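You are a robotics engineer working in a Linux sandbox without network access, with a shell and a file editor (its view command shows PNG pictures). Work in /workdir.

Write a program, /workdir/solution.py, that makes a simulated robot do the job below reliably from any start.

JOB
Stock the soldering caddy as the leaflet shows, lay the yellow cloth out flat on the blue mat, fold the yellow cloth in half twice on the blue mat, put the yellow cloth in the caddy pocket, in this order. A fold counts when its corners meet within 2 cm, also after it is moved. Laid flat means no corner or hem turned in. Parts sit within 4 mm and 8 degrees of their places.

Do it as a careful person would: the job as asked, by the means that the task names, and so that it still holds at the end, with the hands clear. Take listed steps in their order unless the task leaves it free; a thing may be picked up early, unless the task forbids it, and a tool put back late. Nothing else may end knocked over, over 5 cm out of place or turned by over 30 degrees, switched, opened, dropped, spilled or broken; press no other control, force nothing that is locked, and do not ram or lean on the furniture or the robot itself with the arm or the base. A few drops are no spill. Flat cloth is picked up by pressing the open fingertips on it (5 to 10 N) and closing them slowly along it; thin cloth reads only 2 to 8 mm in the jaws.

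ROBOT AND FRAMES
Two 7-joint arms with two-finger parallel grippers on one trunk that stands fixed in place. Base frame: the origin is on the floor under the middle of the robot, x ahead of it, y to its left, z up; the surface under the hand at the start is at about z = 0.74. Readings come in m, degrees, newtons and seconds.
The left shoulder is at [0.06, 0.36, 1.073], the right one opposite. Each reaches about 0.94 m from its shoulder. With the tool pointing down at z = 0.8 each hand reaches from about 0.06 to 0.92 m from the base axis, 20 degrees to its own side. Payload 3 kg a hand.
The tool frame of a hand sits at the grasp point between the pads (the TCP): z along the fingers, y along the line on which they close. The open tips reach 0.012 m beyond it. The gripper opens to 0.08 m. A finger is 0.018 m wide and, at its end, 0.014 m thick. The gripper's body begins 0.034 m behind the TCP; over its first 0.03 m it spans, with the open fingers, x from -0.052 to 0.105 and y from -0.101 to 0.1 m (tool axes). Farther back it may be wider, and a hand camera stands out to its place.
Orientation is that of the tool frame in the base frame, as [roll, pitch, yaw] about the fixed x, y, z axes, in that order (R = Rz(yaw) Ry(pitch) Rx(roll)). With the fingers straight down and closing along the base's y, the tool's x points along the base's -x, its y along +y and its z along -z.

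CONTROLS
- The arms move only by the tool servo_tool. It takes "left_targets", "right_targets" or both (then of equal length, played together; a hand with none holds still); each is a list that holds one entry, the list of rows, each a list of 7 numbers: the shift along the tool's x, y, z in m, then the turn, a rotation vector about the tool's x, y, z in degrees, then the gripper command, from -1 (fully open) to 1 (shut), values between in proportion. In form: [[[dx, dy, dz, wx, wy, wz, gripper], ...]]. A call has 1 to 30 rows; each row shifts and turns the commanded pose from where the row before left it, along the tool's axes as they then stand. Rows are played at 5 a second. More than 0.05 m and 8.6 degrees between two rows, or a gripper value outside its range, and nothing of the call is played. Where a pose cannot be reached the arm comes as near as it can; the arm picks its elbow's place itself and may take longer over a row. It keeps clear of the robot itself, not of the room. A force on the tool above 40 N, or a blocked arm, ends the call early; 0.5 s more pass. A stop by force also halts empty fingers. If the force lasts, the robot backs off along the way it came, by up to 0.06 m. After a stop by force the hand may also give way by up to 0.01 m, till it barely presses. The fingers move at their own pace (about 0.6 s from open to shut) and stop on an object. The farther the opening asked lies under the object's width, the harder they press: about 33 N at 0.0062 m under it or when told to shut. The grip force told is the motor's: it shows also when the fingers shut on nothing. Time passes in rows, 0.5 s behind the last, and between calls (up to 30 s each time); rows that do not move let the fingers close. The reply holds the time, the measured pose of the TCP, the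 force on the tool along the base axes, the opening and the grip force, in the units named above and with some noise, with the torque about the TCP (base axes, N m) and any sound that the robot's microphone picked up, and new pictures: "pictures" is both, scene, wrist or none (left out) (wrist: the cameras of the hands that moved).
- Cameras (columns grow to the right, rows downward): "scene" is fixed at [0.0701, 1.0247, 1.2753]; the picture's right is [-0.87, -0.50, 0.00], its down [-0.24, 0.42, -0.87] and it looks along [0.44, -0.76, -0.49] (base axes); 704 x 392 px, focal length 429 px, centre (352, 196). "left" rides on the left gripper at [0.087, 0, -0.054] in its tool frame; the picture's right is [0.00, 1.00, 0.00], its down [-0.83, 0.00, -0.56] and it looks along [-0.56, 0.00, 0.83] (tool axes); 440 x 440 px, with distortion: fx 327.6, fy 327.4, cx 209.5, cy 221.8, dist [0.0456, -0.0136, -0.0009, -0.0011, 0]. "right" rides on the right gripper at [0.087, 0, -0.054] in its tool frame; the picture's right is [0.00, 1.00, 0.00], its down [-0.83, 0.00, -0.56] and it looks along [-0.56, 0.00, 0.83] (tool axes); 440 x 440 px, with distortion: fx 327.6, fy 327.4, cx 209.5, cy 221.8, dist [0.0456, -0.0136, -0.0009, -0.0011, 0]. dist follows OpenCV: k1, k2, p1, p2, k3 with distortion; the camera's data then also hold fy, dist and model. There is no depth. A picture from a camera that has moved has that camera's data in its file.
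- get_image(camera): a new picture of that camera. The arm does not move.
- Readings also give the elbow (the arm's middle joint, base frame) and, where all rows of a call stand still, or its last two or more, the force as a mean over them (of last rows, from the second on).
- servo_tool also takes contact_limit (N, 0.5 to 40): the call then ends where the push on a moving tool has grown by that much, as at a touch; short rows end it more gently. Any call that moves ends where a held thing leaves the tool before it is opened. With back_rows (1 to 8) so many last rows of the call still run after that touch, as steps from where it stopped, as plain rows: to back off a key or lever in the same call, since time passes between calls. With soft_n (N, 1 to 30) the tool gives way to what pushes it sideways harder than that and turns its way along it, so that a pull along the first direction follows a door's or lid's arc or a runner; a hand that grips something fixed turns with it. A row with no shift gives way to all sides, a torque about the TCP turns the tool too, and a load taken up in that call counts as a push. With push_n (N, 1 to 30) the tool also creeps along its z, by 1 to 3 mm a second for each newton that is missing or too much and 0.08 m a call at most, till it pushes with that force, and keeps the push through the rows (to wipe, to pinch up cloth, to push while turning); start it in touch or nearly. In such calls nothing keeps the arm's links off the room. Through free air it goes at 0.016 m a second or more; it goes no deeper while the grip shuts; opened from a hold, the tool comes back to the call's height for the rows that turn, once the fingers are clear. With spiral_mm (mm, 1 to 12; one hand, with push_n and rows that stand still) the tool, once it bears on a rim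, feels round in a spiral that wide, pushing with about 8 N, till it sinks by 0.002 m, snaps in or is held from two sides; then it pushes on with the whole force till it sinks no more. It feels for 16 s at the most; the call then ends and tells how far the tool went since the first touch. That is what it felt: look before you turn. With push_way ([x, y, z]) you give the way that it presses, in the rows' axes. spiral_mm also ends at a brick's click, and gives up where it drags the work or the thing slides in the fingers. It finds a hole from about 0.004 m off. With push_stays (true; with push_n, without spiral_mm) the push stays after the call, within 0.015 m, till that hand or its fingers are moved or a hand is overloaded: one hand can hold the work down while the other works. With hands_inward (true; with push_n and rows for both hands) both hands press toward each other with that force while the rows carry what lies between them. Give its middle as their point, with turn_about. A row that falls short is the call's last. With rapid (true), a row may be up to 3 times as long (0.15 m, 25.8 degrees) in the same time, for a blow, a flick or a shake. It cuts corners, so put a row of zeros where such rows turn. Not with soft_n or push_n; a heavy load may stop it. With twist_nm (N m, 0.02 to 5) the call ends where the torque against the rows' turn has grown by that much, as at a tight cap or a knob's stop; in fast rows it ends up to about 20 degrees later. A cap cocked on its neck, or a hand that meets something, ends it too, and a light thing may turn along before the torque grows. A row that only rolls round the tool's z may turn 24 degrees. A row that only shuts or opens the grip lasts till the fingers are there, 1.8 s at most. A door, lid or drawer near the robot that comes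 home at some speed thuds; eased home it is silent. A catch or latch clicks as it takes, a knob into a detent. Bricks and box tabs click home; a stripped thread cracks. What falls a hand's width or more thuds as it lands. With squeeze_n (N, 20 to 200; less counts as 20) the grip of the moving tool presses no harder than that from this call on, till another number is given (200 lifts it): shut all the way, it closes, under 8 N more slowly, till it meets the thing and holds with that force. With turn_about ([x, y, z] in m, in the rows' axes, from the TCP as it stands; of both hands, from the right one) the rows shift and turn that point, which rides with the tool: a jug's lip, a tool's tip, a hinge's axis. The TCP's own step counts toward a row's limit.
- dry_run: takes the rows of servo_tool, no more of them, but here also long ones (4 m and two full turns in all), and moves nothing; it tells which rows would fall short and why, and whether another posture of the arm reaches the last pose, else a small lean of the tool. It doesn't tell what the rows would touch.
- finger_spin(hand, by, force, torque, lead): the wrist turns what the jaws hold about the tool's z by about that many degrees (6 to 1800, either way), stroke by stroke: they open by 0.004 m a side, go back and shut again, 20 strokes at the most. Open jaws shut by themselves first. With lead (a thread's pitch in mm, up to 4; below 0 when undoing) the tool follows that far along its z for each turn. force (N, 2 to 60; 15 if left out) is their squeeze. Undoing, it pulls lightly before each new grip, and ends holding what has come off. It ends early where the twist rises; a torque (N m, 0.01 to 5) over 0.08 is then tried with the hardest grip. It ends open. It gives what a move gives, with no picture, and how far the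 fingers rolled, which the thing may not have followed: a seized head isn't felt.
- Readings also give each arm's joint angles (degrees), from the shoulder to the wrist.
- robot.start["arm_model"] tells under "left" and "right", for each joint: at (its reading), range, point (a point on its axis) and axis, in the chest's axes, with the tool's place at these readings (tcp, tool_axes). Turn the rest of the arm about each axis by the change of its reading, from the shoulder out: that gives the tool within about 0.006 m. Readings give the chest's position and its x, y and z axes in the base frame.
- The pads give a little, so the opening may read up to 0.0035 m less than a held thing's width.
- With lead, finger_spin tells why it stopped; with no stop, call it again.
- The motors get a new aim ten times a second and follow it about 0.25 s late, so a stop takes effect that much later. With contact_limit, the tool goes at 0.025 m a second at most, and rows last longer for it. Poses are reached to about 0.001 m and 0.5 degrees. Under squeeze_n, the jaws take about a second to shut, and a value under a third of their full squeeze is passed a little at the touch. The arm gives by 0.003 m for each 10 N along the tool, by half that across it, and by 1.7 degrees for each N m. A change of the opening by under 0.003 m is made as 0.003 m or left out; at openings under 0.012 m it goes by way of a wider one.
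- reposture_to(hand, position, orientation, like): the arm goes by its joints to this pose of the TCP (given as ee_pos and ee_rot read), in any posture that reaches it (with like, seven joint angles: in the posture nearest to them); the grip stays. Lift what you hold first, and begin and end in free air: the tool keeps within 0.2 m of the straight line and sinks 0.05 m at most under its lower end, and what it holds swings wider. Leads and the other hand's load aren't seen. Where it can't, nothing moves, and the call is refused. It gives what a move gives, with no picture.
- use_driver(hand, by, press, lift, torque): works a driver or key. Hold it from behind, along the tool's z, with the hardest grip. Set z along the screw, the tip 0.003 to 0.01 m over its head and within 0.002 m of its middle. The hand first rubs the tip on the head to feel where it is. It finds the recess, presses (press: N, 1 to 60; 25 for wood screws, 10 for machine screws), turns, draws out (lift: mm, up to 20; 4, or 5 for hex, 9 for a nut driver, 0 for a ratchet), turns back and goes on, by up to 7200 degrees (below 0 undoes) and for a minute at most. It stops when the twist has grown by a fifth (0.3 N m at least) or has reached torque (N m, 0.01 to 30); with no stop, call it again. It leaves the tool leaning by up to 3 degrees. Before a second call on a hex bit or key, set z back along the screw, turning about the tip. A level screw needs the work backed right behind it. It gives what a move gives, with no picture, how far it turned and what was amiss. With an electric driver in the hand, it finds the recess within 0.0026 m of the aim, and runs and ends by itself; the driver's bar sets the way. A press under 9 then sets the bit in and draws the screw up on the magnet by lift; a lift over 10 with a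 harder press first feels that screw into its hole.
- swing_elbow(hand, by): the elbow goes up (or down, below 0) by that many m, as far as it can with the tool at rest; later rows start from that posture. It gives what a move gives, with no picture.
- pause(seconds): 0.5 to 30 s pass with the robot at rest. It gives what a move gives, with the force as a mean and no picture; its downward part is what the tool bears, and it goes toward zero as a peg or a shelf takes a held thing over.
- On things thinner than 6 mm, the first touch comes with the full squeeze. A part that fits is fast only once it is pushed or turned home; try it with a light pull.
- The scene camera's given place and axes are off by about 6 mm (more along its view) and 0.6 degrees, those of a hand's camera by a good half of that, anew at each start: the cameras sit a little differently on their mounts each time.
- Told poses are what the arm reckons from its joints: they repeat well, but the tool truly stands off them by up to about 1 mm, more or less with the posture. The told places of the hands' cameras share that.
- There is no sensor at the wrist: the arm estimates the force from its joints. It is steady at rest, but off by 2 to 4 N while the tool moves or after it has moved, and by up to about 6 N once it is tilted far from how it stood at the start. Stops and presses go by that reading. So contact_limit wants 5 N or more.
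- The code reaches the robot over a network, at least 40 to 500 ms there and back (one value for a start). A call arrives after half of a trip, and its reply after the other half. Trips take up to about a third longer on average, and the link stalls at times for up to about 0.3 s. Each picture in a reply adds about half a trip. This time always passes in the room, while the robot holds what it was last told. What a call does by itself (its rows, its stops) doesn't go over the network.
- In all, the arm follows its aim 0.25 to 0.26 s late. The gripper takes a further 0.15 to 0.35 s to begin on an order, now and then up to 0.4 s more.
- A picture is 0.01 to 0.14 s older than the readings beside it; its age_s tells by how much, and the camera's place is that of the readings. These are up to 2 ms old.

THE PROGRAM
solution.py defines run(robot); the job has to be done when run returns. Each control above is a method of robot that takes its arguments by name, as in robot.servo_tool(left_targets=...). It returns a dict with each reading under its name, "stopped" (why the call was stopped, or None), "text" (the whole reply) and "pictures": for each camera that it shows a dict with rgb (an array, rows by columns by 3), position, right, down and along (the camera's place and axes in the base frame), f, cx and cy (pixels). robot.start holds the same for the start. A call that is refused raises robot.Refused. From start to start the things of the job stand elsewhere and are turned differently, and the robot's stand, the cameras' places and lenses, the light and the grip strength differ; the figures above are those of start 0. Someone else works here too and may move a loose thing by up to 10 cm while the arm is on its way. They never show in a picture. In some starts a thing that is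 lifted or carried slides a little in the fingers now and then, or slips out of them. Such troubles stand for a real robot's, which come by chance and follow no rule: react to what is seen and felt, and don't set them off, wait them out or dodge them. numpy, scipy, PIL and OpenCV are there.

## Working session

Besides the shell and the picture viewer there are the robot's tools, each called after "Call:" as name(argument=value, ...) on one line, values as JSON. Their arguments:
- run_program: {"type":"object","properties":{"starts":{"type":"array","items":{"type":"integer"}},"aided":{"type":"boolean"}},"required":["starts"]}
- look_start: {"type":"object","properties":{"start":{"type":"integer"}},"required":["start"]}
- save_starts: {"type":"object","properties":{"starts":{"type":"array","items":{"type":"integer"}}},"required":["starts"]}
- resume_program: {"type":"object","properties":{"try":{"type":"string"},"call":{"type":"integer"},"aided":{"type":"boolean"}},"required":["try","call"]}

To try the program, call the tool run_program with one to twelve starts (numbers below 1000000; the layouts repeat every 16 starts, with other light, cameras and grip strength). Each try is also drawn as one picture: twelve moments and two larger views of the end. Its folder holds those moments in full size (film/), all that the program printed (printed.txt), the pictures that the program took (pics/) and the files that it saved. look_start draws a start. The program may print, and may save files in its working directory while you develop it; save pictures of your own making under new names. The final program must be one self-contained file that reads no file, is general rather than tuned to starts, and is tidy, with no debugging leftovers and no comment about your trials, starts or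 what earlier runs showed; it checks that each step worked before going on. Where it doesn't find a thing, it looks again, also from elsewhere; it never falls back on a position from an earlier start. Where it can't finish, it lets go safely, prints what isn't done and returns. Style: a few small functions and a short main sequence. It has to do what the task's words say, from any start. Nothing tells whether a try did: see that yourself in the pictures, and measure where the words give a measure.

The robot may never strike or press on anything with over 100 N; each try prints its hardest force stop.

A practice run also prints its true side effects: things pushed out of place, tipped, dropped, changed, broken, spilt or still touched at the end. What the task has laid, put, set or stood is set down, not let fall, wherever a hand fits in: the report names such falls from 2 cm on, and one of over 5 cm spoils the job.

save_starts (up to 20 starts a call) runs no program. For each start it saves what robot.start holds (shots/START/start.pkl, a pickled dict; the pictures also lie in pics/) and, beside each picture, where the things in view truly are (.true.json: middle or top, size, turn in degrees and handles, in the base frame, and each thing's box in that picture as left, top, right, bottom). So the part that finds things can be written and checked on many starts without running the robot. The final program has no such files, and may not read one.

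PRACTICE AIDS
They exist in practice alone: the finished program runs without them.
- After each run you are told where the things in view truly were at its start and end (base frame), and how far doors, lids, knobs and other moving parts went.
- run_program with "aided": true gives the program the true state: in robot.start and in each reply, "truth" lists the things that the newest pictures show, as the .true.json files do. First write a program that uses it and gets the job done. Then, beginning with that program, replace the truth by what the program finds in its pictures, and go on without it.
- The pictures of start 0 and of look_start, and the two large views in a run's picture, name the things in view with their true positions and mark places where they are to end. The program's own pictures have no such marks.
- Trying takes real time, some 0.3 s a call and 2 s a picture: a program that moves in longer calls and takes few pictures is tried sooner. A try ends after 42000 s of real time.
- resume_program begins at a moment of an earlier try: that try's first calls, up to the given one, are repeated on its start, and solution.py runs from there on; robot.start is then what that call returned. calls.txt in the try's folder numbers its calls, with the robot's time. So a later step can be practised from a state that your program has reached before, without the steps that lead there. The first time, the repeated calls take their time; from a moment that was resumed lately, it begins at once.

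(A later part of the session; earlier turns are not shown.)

View /workdir/v/m.png

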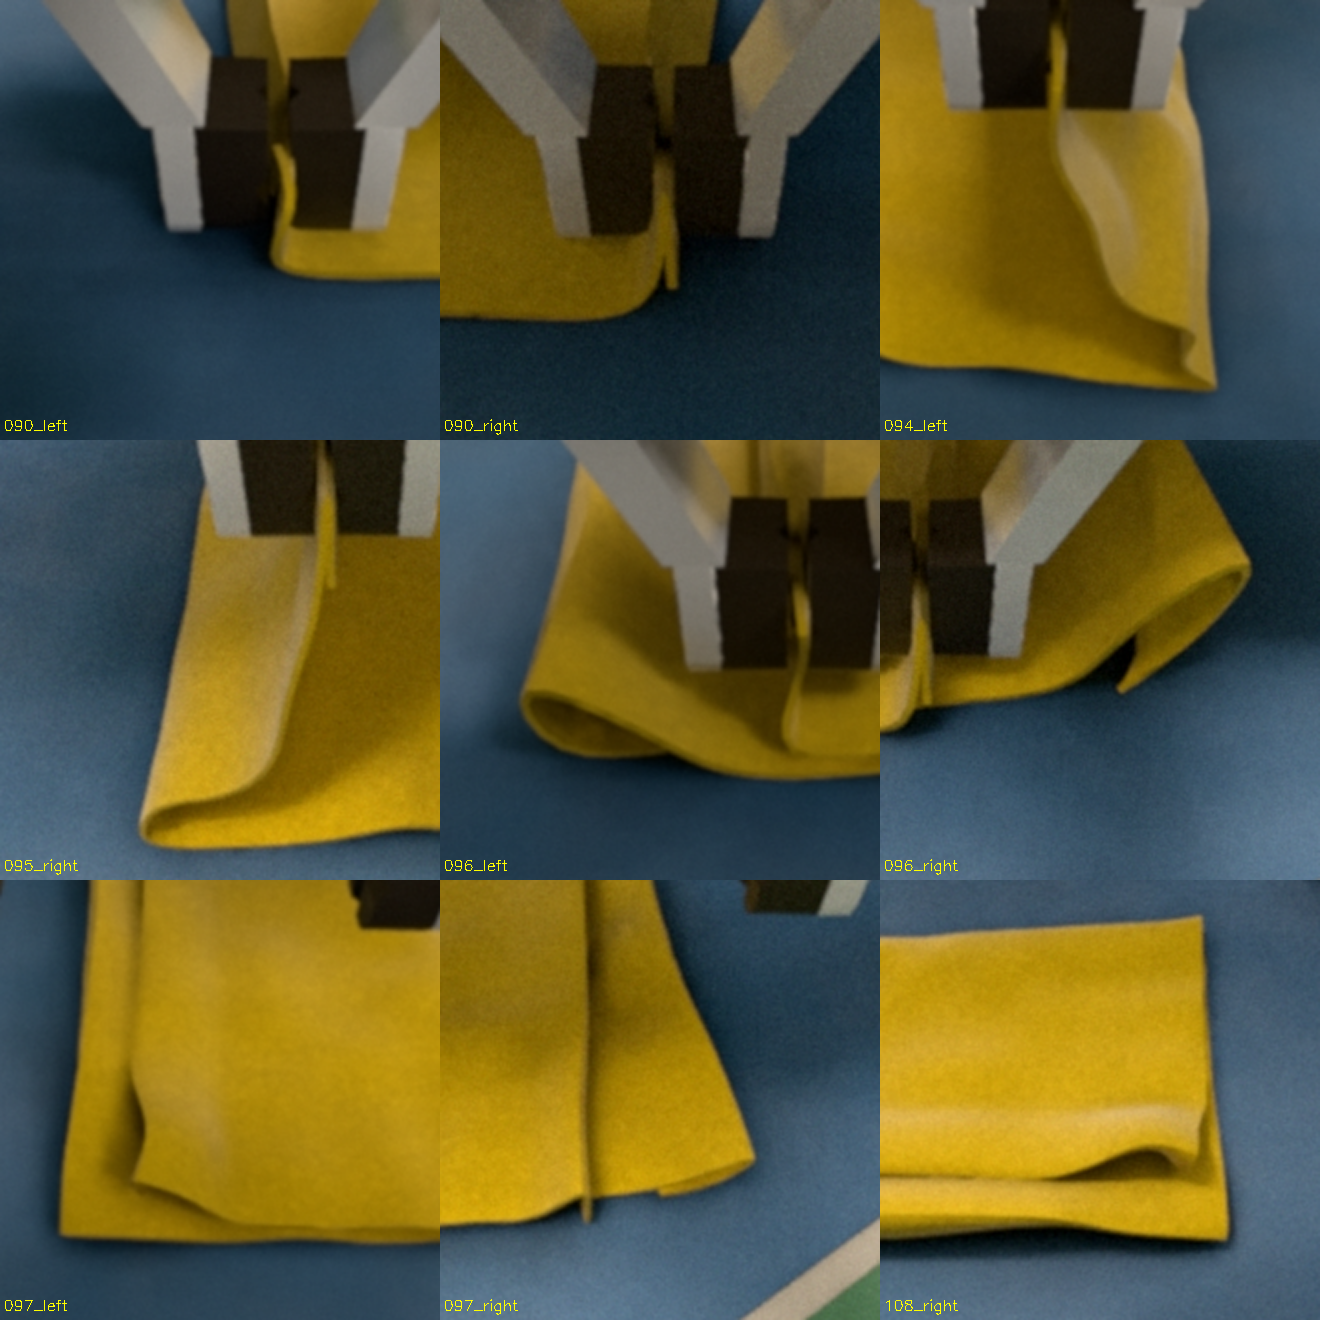

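```bash
cd /workdir && ls && wc -l src/*.py exp/*.py
```

```text
__pycache__
build.sh
exp
fake.py
m.py
off.py
pics
runs
seq.py
shots
solution.py
src
start0
t_plan.py
v
  194 src/a_core.py
   52 src/b_view.py
   39 src/c_bench.py
   96 src/core0.py
  285 src/e_cloth.py
   66 src/e_shape.py
  131 src/f_cloth.py
   34 src/view0.py
   17 exp/dbg.py
   20 exp/e1.py
   17 exp/e10.py
   32 exp/e2.py
   23 exp/e3.py
   72 exp/e4.py
   22 exp/e5.py
   83 exp/e6.py
    9 exp/e7.py
   28 exp/e8.py
   41 exp/e9.py
 1261 total
```

```bash
cd /workdir && cat src/a_core.py src/b_view.py exp/dbg.py src/c_bench.py
```

```text
import itertools

import cv2
import numpy as np
from scipy import ndimage
from scipy.optimize import least_squares
from scipy.spatial.transform import Rotation

HANDS = ("left", "right")
SHOULDER = {"left": np.array([0.06, 0.36, 1.073]), "right": np.array([0.06, -0.36, 1.073])}
LENS = np.array([0.087, 0.0, -0.054])
UP = np.array([0.0, 0.0, 1.0])
DOWN = np.diag([-1.0, 1.0, -1.0])
MAT = 0.74


# ---------------------------------------------------------------- geometry

def unit(v):
    return np.asarray(v, float) / max(np.linalg.norm(v), 1e-12)


def norm(v):
    return np.linalg.norm(v, axis=-1)


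def turn(axis, degrees):
    return Rotation.from_rotvec(unit(axis) * degrees, degrees=True).as_matrix()


def heading(v):
    return np.degrees(np.arctan2(v[1], v[0]))


def toward(degrees):
    return np.array([np.cos(np.radians(degrees)), np.sin(np.radians(degrees))])


def across(v):
    """The level vector a quarter turn to the left of v."""
    return np.array([-v[1], v[0]])


def nearest(angle, to, period=360):
    return to + (angle - to + period / 2) % period - period / 2


def above(xy, height):
    return np.array([xy[0], xy[1], MAT + height])


def tool(yaw=0.0, pitch=0.0):
    """Fingers down and turned by yaw; a pitch above 0 swings the tips to the camera's side."""
    return turn(UP, yaw) @ turn([0, 1, 0], pitch) @ DOWN


def leaned(R, way, degrees):
    """R with the fingertips swung toward a level direction."""
    return turn([way[1], -way[0], 0], degrees) @ R


def easy_yaw(hand, p):
    """The yaw at which the last wrist joint is in the middle of its range."""
    return heading(p[:2] - SHOULDER[hand][:2]) + (-45 if hand == "left" else 45)


def reach_left(hand, p, R=DOWN):
    """How far inside the arm's reach a pose lies (below 0: outside)."""
    wrist = p - 0.21 * R[:, 2] - SHOULDER[hand]
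    return min(0.718 - np.hypot(norm(wrist[:2]) - 0.088, wrist[2]), norm(wrist[:2]) - 0.305)


def in_reach(hand, p, R):
    """The pose, leaned as little as the arm needs to get there."""
    out = unit(p[:2] - SHOULDER[hand][:2])
    tries = [leaned(R, out, lean) for lean in sorted(range(-30, 42, 2), key=abs)]
    return p, next((S for S in tries if reach_left(hand, p, S) > 0.004), R)


# ---------------------------------------------------------------- moving

def split(hand, p, R):
    """A pose as place, lean and yaw, in which straight paths stay clear of the wrist's limits."""
    axis = np.cross(-UP, R[:, 2])
    lean = unit(axis) * np.degrees(np.arctan2(norm(axis), -R[2, 2]))
    flat = Rotation.from_rotvec(-lean, degrees=True).as_matrix() @ R @ DOWN
    return np.r_[p, lean[:2], nearest(heading(flat[:, 0]), easy_yaw(hand, p))]


def join(a):
    return a[:3], Rotation.from_rotvec([a[3], a[4], 0], degrees=True).as_matrix() @ tool(a[5])


class Rig:
    """The robot, moved by poses in the base frame."""

    def __init__(self, robot):
        self.robot, self.now = robot, robot.start
        self.opening = {hand: min(self.width(hand), 0.08) for hand in HANDS}
        self.mount = {hand: np.zeros(6) for hand in HANDS}

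    def pose(self, hand):
        angles = self.now[hand + "_ee_rot"]
        return np.array(self.now[hand + "_ee_pos"]), Rotation.from_euler("xyz", angles, degrees=True).as_matrix()

    def width(self, hand):
        return self.now[hand + "_grip_width"]

    def view(self, hand):
        reply = self.robot.get_image(camera=hand)
        note_truth(reply)  #DEV
        return View(reply["pictures"][hand], self.mount[hand])

    def rows(self, hand, track):
        (p, R), rows = self.pose(hand), []
        for q, S, opening in track:
            spin = Rotation.from_matrix(R.T @ S).as_rotvec(degrees=True)
            rows.append([float(v) for v in (*R.T @ (q - p), *spin, np.clip(1 - opening / 0.04, -1, 1))])
            p, R = q, S
        return [rows]

    def play(self, tracks, **options):
        """Plays one (place, axes, opening) per row and hand; tells why it was stopped, if it was."""
        rows = {hand + "_targets": self.rows(hand, track) for hand, track in tracks.items()}
        self.now = self.robot.servo_tool(**rows, **options)
        self.opening.update({hand: track[-1][2] for hand, track in tracks.items()})
        if self.now["stopped"]: log("  STOP", self.now["t"], self.now["stopped"][:150])  #DEV
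        return self.now["stopped"]

    def tracks(self, ways, speed):
        """Rows through each hand's goals (place, axes or None[, opening]), the hands keeping step."""
        at = {h: np.r_[split(h, *self.pose(h)), self.opening[h]] for h in ways}
        tracks = {h: [] for h in ways}
        for goals in zip(*ways.values()):
            to = {h: np.r_[np.r_[g[0], at[h][3:6]] if g[1] is None else split(h, *g[:2]), g[2] if g[2:] else at[h][6]]
                  for h, g in zip(ways, goals)}
            steps = max(max(norm((to[h] - at[h])[:3]) * 5 / speed, norm((to[h] - at[h])[3:6]) / 7, 1) for h in ways)
            for s, h in itertools.product(np.linspace(0, 1, int(np.ceil(steps)) + 1)[1:], ways):
                a = at[h] + s * (to[h] - at[h])
                tracks[h].append((*join(a), a[6]))
            at = to
        return tracks

    def move(self, ways, speed=0.2, **options):
        """Moves through the goals; tells why it was stopped, if it was."""
        ways = {hand: list(goals) for hand, goals in ways.items()}
        tracks = self.tracks(ways, speed)
        while any(tracks.values()):
            if self.play({h: track[:30] for h, track in tracks.items()}, **options):
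                return self.now["stopped"]
            tracks = {h: track[30:] for h, track in tracks.items()}
            if any(tracks.values()) and not all(self.is_at(h, *tracks[h][0][:2], 0.0499, 8.5) for h in tracks):
                back = self.tracks({h: [track[0]] for h, track in tracks.items()}, speed)
                tracks = {h: back[h] + tracks[h][1:] for h in tracks}
                log("  LAG", self.now["t"], len(back[next(iter(back))]))  #DEV

    def is_at(self, hand, p, R, gap=0.003, degrees=1.5):
        q, S = self.pose(hand)
        return norm(q - p) < gap and np.degrees(Rotation.from_matrix(S.T @ R).magnitude()) < degrees

    def go(self, ways, speed=0.24):
        """Moves through free air and makes up for what fell short; tells whether the hands got there."""
        ends = {h: [track[-1]] for h, track in self.tracks(ways, speed).items()}
        for attempt in range(3):
            if self.move(ends if attempt else ways, speed):
                return False
            if all(self.is_at(h, *ends[h][0][:2]) for h in ends):
                return True
            log("  SHORT", self.now["t"], {h: np.round(split(h, *self.pose(h)) - split(h, *ends[h][0][:2]), 3).tolist() for h in ends})  #DEV
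        return False

    def can_reach(self, ways):
        """Whether the arms get through the goals, each other and their own limits counted."""
        tracks = {h: track[(len(track) - 1) % 4::4] for h, track in self.tracks(ways, 0.24).items()}
        try:
            text = self.robot.dry_run(**{h + "_targets": self.rows(h, track[-30:]) for h, track in tracks.items()})["text"]
        except self.robot.Refused as why:
            log("  REFUSED", why)  #DEV
            return False
        if "every row is in reach" not in text: log("  dry", text[:400].replace("\n", " "))  #DEV
        return "every row is in reach" in text

    def raise_elbow(self, hand):
        """Brings an elbow that has swung aside back up."""
        angles = self.now[hand + "_joint angles"]
        if abs(angles[2]) > 40 and abs(angles[1]) > 15:
            self.now = self.robot.swing_elbow(hand=hand, by=0.25)
            log("  elbow", hand, angles, self.now[hand + "_joint angles"])  #DEV

    def lift(self, hands, height):
        """Takes the hands straight up to at least this height over the mat."""
        self.move({h: [(np.maximum(self.pose(h)[0], [-9, -9, MAT + height]), None)] for h in hands})


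# ---------------------------------------------------------------- seeing

class View:
    """A hand camera's picture; mount corrects the camera's told place (shift and turn, in its own axes)."""

    def __init__(self, shot, mount):
        self.rgb, self.shot = shot["rgb"], shot
        told = np.c_[shot["right"], shot["down"], shot["along"]]
        self.R = (Rotation.from_matrix(told) * Rotation.from_rotvec(mount[3:])).as_matrix()
        self.at = shot["position"] + told @ mount[:3]
        self.K = np.array([[shot["f"], 0, shot["cx"]], [0, shot.get("fy", shot["f"]), shot["cy"]], [0, 0, 1]])
        self.dist = np.array(shot.get("dist", np.zeros(5)), float)

    def pixels(self, points):
        c = (points - self.at) @ self.R
        x, y = (np.clip(c[..., i] / np.maximum(c[..., 2], 1e-6), -1.5, 1.5) for i in (0, 1))
        k1, k2, p1, p2, _ = self.dist
        r2 = x * x + y * y
        gain = 1 + r2 * (k1 + k2 * r2)
        u = x * gain + 2 * p1 * x * y + p2 * (r2 + 2 * x * x)
        v = y * gain + p1 * (r2 + 2 * y * y) + 2 * p2 * x * y
        return np.stack([u * self.K[0, 0] + self.K[0, 2], v * self.K[1, 1] + self.K[1, 2]], -1)

    def rays(self, pixels):
        flat = cv2.undistortPoints(np.array(pixels, float).reshape(-1, 1, 2), self.K, self.dist)[:, 0]
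        return np.c_[flat, np.ones(len(flat))] @ self.R.T

    def on_level(self, pixels, z):
        rays = self.rays(pixels)
        return self.at + rays * ((z - self.at[2]) / rays[:, 2:])


def camera_at(place, yaw=0.0, pitch=34.0):
    """The tool pose that puts the hand's camera at a place; at the usual pitch it looks straight down."""
    R = tool(yaw, pitch)
    return place - R @ LENS, R


def channels(view):
    return cv2.GaussianBlur(view.rgb.astype(np.float32), (0, 0), 0.7).transpose(2, 0, 1)


def yellow(view):
    r, g, b = channels(view)
    return (np.minimum(r, g) - b > 0.35 * r + 4) & (g > 0.62 * r) & (r > 0.9 * g)


def blue(view):
    r, g, b = channels(view)
    return (b > 1.15 * r + 3) & (g > r)


import time as _time, os as _os
_T0=_time.time()
_LOG=open('log.txt','w')
try: START=int(_os.getcwd().split('start')[-1])
except Exception: START=0
VAR=START//16
TRUTH={}
def log(*a):
    print(*[np.round(x,4).tolist() if isinstance(x,(np.ndarray,np.floating,float)) else x for x in a],file=_LOG,flush=True)
def note_truth(reply):
    for t in reply.get('truth') or []: TRUTH[t['name']]=t
def say(rig, tag, hands=HANDS):
    n=rig.now
    log(tag, 't',n['t'], 'real %.0f'%(_time.time()-_T0), *[f"| {h[0]} {n[h+'_ee_pos']} F {n[h+'_ft_force']} w {n[h+'_grip_width']}" for h in hands])
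def cl(tag):
    c=TRUTH.get('yellow cloth')
    if c: log(tag,c['own_corners'],'open',c['lies_open'],'top',c['top_z'],{k:v for k,v in c.items() if k not in ('name','centre','corners','own_corners','lies_open','top_z','box')} or '')
class Bench:
    """Where things stand. corner: the mat's near edge in line with the board's right end."""

    def __init__(self, board):
        self.corner = board + [-0.185, -0.25]
        self.pocket = board + [0.0, -0.129]
        self.obstacles = np.zeros((0, 2))

    def note_obstacles(self, view):
        """Notes what stands on the mat behind the free strip."""
        grid = self.corner + np.mgrid[0.345:0.44:0.005, -0.3:0.1:0.005].reshape(2, -1).T
        free = cv2.morphologyEx((blue(view) | yellow(view)).astype(np.uint8), cv2.MORPH_CLOSE, np.ones((5, 5)))
        u, v = view.pixels(np.c_[grid, np.full(len(grid), MAT)]).T
        self.obstacles = grid[ndimage.map_coordinates(free, [v, u], order=0, cval=1) == 0]

    def room_for_hand(self, p, R):
        if not len(self.obstacles):
            return 0.1
        x, y = ((self.obstacles - p[:2]) @ R[:2, :2]).T
        boxes = ((0, 0.028, 0.102), (0.032, 0.084, 0.02))
        return min(np.maximum(abs(x - middle) - a, abs(y) - b).min() for middle, a, b in boxes) + 0.008

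    def room_on_mat(self, xy):
        x, y = xy - self.corner
        return min(x + 0.008, max(-y - 0.006, 0.04 - x, x - 0.33))

    def place_for_cloth(self):
        """The near left corner of the flat cloth and the way from near to far, with the most room for folding."""
        def room(corner, u):
            v = across(u)
            far, right = corner + u * SIDE, corner - v * SIDE
            grips = [Pinch(h, point, u * s, v * side) for s, row in ((1, far), (-1, corner))
                     for h, point, side in (("left", row - v * INSET, 1), ("right", row - v * (SIDE - INSET), -1))]
            margins = [min(reach_left(g.hand, above(g.start, 0.014)), self.room_for_hand(above(g.start, 0), tool(g.yaw))) for g in grips]
            return min(*margins, self.corner[1] - far[1] - 0.02, right[1] - self.corner[1] + 0.41)
        return max(((self.corner + [0.018, y], toward(a)) for y in np.arange(-0.15, -0.04, 0.01) for a in range(0, 23, 2)),
                   key=lambda lay: room(*lay))
```

```bash
cd /workdir && cat src/e_shape.py src/f_cloth.py exp/e10.py
```

```text
# ---------------------------------------------------------------- the cloth: its shape

SIDE = 0.295
STEP = 0.002


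class Shape:
    """The cloth's outline on the mat, counterclockwise in even steps, with its tips."""

    def __init__(self, points):
        ring = np.r_[points, points[:1]]
        along = np.r_[0, np.cumsum(norm(np.diff(ring, axis=0)))]
        ring = np.stack([np.interp(np.arange(0, along[-1], STEP), along, c) for c in ring.T], 1)
        area = cv2.contourArea(ring.astype(np.float32), oriented=True)
        self.ring = ndimage.gaussian_filter1d(ring if area > 0 else ring[::-1], 0.7, axis=0, mode="wrap")
        self.area, self.middle = abs(area), ring.mean(0)
        back, ahead = (np.roll(self.ring, k, 0) - self.ring for k in (12, -12))
        angle = (heading(back.T) - heading(ahead.T)) % 360
        self.tips = list(np.nonzero((angle == ndimage.minimum_filter1d(angle, 21, mode="wrap")) & (angle < 140))[0])

    def __getitem__(self, index):
        return self.ring[index % len(self.ring)]

    def between(self, i, j):
        return self[np.arange(i, j + np.sign(j - i), np.sign(j - i))]

    def line(self, i, j):
        """A point of the outline between two indices, and the outward normal there."""
        points = self.between(min(i, j), max(i, j))
        half = len(points) // 2
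        return points.mean(0), -across(unit(points[-half:].mean(0) - points[:half].mean(0)))

    def waviness(self, i, j):
        points = self.between(i, j)
        return abs((points - points[0]) @ across(unit(points[-1] - points[0]))).max()

    def corner(self, i):
        """Where the hems at a tip would meet, and how much (0 to 1) the tip looks like a flat corner."""
        (a, m), (b, n) = self.line(i - 28, i - 7), self.line(i + 7, i + 28)
        if abs(m @ n) > 0.8:
            return self[i], 0.0
        meet = np.linalg.solve([m, n], [a @ m, b @ n])
        missing = norm(self.between(i - 8, i + 8) - meet).min()
        wavy = sum(self.waviness(i + 2 * s, i + 55 * s) for s in (-1, 1))
        return meet, np.exp(-(m @ n / 0.33) ** 2 - (missing / 0.012) ** 2 - (wavy / 0.028) ** 2)

    def rectangle(self, u):
        """The corners near left, far left, far right and near right, u being the way from near to far."""
        ends = [int(np.argmax(self.ring @ (a * u + b * across(u)))) for a, b in ((-1, 1), (1, 1), (1, -1), (-1, -1))]
        return np.array([self.corner(i)[0] for i in ends]), ends

    def is_flat(self, u):
        corners, ends = self.rectangle(u)
        sides = norm(corners - np.roll(corners, 1, 0))
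        missing = [norm(self.ring - c).min() for c in corners]
        dents = [self.waviness(i, i + (j - i) % len(self.ring)) if i != j else 1 for i, j in zip(ends, np.roll(ends, 1))]
        log("  flat?", self.area / SIDE ** 2, sides, np.array(missing), np.array(dents))  #DEV
        return self.area > 0.955 * SIDE ** 2 and abs(sides - SIDE).max() < 0.014 and max(missing) < 0.007 and max(dents) < 0.014


def cloth_in(view):
    outlines, _ = cv2.findContours(yellow(view).astype(np.uint8), cv2.RETR_EXTERNAL, cv2.CHAIN_APPROX_NONE)
    points = view.on_level(max(outlines, key=cv2.contourArea)[:, 0], MAT + 0.002)[:, :2]
    return Shape(points)


def look_at_cloth(rig, bench):
    rig.go({"left": [(above(bench.corner + [0.14, 0.24], 0.3), tool(-60), 0.08)]})
    rig.go({"right": [(*camera_at(above(bench.corner + [0.075, -0.2], 0.47), 0, 10), 0.08)]})
    for hand in HANDS:
        rig.raise_elbow(hand)
    view = rig.view("right")
    bench.note_obstacles(view)
    cl("state")  #DEV
    return cloth_in(view)


# ---------------------------------------------------------------- the cloth: taking it and laying it

BITE, GAP, ROLL, PUSH = 0.045, 0.01, 2.2, 7
INSET = 0.018


class Pinch:
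    """A grip on the cloth's edge: one finger on the mat outside it, the other on the cloth."""

    def __init__(self, hand, point, normal, to_partner):
        self.hand, self.point, self.normal = hand, point, normal
        inward = across(normal) * np.sign(across(normal) @ to_partner)
        self.yaw = heading(inward)
        self.R = leaned(leaned(tool(self.yaw), inward, np.interp(norm(to_partner), [0.11, 0.21], [LEAN, 0])), -normal, ROLL)
        self.start = point - normal * (BITE - GAP) / 2
        self.end = point - normal * BITE

    def pose(self, xy, height, turned=0.0):
        return in_reach(self.hand, above(xy, height), turn(UP, turned) @ self.R)

    def margin(self, bench):
        """The least room that the reach, the leaflet, the board and the mat's edge leave to this grip."""
        p = above(self.start, 0.014)
        finger = self.point + self.normal * (GAP + 0.014)
        wrist = abs(nearest(self.yaw - easy_yaw(self.hand, p), 0))
        return min(reach_left(self.hand, p, self.R) + 0.01, bench.room_for_hand(p, self.R), bench.room_on_mat(finger), (150 - wrist) / 1000)


def edge_grips(left, right, outward):
    """Both hands' grips on the edge between two corners."""
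    along = unit(left - right)
    normal = across(along) * np.sign(across(along) @ outward)
    left, right = left - along * INSET, right + along * INSET
    return [Pinch("left", left, normal, right - left), Pinch("right", right, normal, left - right)]


def pinch_up(rig, grips):
    """Presses the open fingers on the cloth's edge and shuts them toward the inner one."""
    for g in sorted(grips, key=lambda g: g.hand == "left"):
        if not rig.go({g.hand: [(*g.pose(g.start, 0.08), BITE + GAP)]}):
            return False
    if rig.move({g.hand: [g.pose(g.start, z) for z in (0.04, 0.032, 0.026, 0.023)] for g in grips}):
        return False
    shut = np.r_[np.zeros(4), np.arange(0.007, BITE + GAP - 0.012, 0.007) / (BITE + GAP), 1, 1, 1]
    moved = np.r_[0, 0, shut[:-2]]
    rig.play({g.hand: [(rig.pose(g.hand)[0] + np.r_[g.end - g.start, 0] * m, rig.pose(g.hand)[1], (BITE + GAP) * (1 - s))
                       for s, m in zip(shut, moved)] for g in grips}, push_n=PUSH, pictures="wrist")
    if any(rig.width(g.hand) > 0.016 for g in grips):
        rig.play({g.hand: [(*rig.pose(g.hand), 0)] * 3 for g in grips})
    say(rig, "pinched", [g.hand for g in grips])  #DEV
    return all(rig.width(g.hand) > 0.0009 for g in grips)


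class Carry:
    """Both hands holding the cloth; they move as a pair, given by its middle and the heading from right to left."""

    def __init__(self, rig, grips):
        self.rig, self.grips = rig, grips
        left, right = (rig.pose(h)[0][:2] for h in HANDS)
        self.start, self.half, self.line = (left + right) / 2, norm(left - right) / 2, nearest(heading(left - right), 80)

    def move(self, stages, speed, **options):
        return self.rig.move({g.hand: [g.pose(middle + toward(line) * self.half * side, height, line - self.line)
                                       for middle, height, line in stages] for g, side in zip(self.grips, (1, -1))}, speed, **options)

    def hang(self, middle, to, height, line):
        """Lifts the cloth over its middle till it hangs free, and takes it to a place."""
        over = (self.start + middle) / 2
        stages = [(self.start, 0.05, self.line), (over, height * 0.75, self.line)]
        stages += [(over + (to - over) * s, height, self.line + (line - self.line) * s) for s in (0.2, 0.4, 0.6, 0.8, 1)]
        return self.move(stages, 0.18)


def let_go(rig, hands, way=np.zeros(2), flipped=False):
    """Opens the fingers so that the hem between them unrolls along the way."""
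    say(rig, "let go flipped %s" % flipped, hands)  #DEV
    wide = BITE + GAP
    if flipped:
        steps = [(0, 0, 0.03), (0, 0, 0.03)] + [(s, 0, 0.03) for s in np.arange(0.014, BITE + 0.03, 0.012)]
    else:
        opening = np.linspace(0.02, wide, 6)
        steps = [(s / 2, 0, w) for s, w in zip(np.r_[0, 0, opening], np.r_[opening, wide, wide])]
    steps += [(steps[-1][0], up, steps[-1][2]) for up in (0.02, 0.05, 0.08)]
    rig.play({h: [(rig.pose(h)[0] + np.r_[way * s, up], rig.pose(h)[1], opening) for s, up, opening in steps] for h in hands}, pictures="wrist")


def corner_below(rig, hand, way, outward):
    """The corner of the cloth's lower half that a hand is about to reach."""
    view, p = rig.view(hand), rig.pose(hand)[0][:2]
    shape = cloth_in(view)
    near = (norm(shape.ring - p) < 0.11) & ((shape.ring - p) @ way > 0.02)
    return shape.ring[np.argmax(np.where(near, shape.ring @ (way + outward), -9))]


def fold(rig, grips, middle, edge, way, layers):
    """Lifts the cloth by an edge, lays its lower half from a place backward and the held half forward onto it."""
    if not pinch_up(rig, grips):
        return let_go(rig, HANDS)
    carry, line, hanging = Carry(rig, grips), nearest(heading(way) + 90, 90, 180), SIDE - BITE + 0.012
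    carry.hang(middle, edge + way * 0.02, hanging + 0.03, line)
    crease, radius = edge - way * SIDE / 2, SIDE / 2 - BITE
    arc = [(crease + way * radius * np.sin(a), 0.016 + 0.004 * layers + 0.92 * radius * np.cos(a), line) for a in np.radians([0, 15, 30, 45])]
    carry.move([(edge + way * 0.005, hanging - 0.005, line), (crease - way * 0.005, hanging - SIDE / 2 + 0.01, line)] + arc[1:], 0.12)
    sides = [toward(line), -toward(line)]
    corners = [corner_below(rig, hand, way, side) for hand, side in zip(HANDS, sides)]
    log("  below", edge, np.array(corners)); cl("  true")  #DEV
    end, line = np.mean(corners, 0) - way * (BITE - OVER), nearest(heading(corners[0] - corners[1]), line)
    carry.move([(end - way * 0.015, 0.06 + 0.004 * layers, line), (end, 0.035 + 0.004 * layers, line), (end, DROP + 0.004 * layers, line)], 0.08, pictures="wrist")
    let_go(rig, HANDS, way)


def into_pocket(rig, bench, grips, middle):
    if not pinch_up(rig, grips):
        return let_go(rig, HANDS)
    carry, way = Carry(rig, grips), np.array([-1.0, 0.0])
    hanging, edge = SIDE / 2 - BITE + 0.012 + 0.014, bench.pocket - way * SIDE / 4 + [0, -0.008]
    carry.hang(middle, edge + way * -0.005, hanging + 0.06, 90)
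    end = edge + way * (SIDE / 2 - BITE)
    carry.move([(edge - way * 0.005, hanging + 0.005, 90), (edge + way * 0.015, hanging - 0.008, 90), (end - way * 0.015, 0.052, 90), (end, 0.04, 90)], 0.08, pictures="wrist")
    let_go(rig, HANDS, way)
TRY=int(_os.path.basename(_os.getcwd())[:3]) if _os.path.basename(_os.getcwd())[:3].isdigit() else 15
LEAN,OVER,DROP=14,0.003,.014
def spread4(tag):
    c=np.array(TRUTH['yellow cloth']['own_corners']); log(tag,'gaps',np.sort([norm(c[i]-c[j]) for i in range(4) for j in range(i)]).round(3))
def run(robot):
    rig=Rig(robot); bench=Bench(np.array([.535,.27])); u=np.array([1.,0])
    shape=look_at_cloth(rig,bench)
    (nl,fl,fr,nr),_=shape.rectangle(u); u=toward(-30)
    fold(rig,edge_grips(fl,fr,fl-nl),shape.middle,bench.corner+[.25,-.24],u,1)
    shape=look_at_cloth(rig,bench); spread4('once')
    (nl,fl,fr,nr),_=shape.rectangle(u); log(shape.rectangle(u)[0]); u=toward(0)
    fold(rig,edge_grips(nl,fl,fl-fr),shape.middle,bench.corner+[.25,-.16],u,2)
    shape=look_at_cloth(rig,bench); spread4('twice')
    (nl,fl,fr,nr),_=shape.rectangle(u); log(shape.rectangle(u)[0])
    into_pocket(rig,bench,edge_grips(nl,nr,nl-fl),shape.middle)
    rig.go({"left": [(above(bench.corner + [0.14, 0.44], 0.3), tool(-60), 0.08)]})
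    rig.go({'right':[camera_at(above(bench.pocket-[.1,0],.35),0,15)]}); rig.view('right'); spread4('pocket'); cl('end')
```

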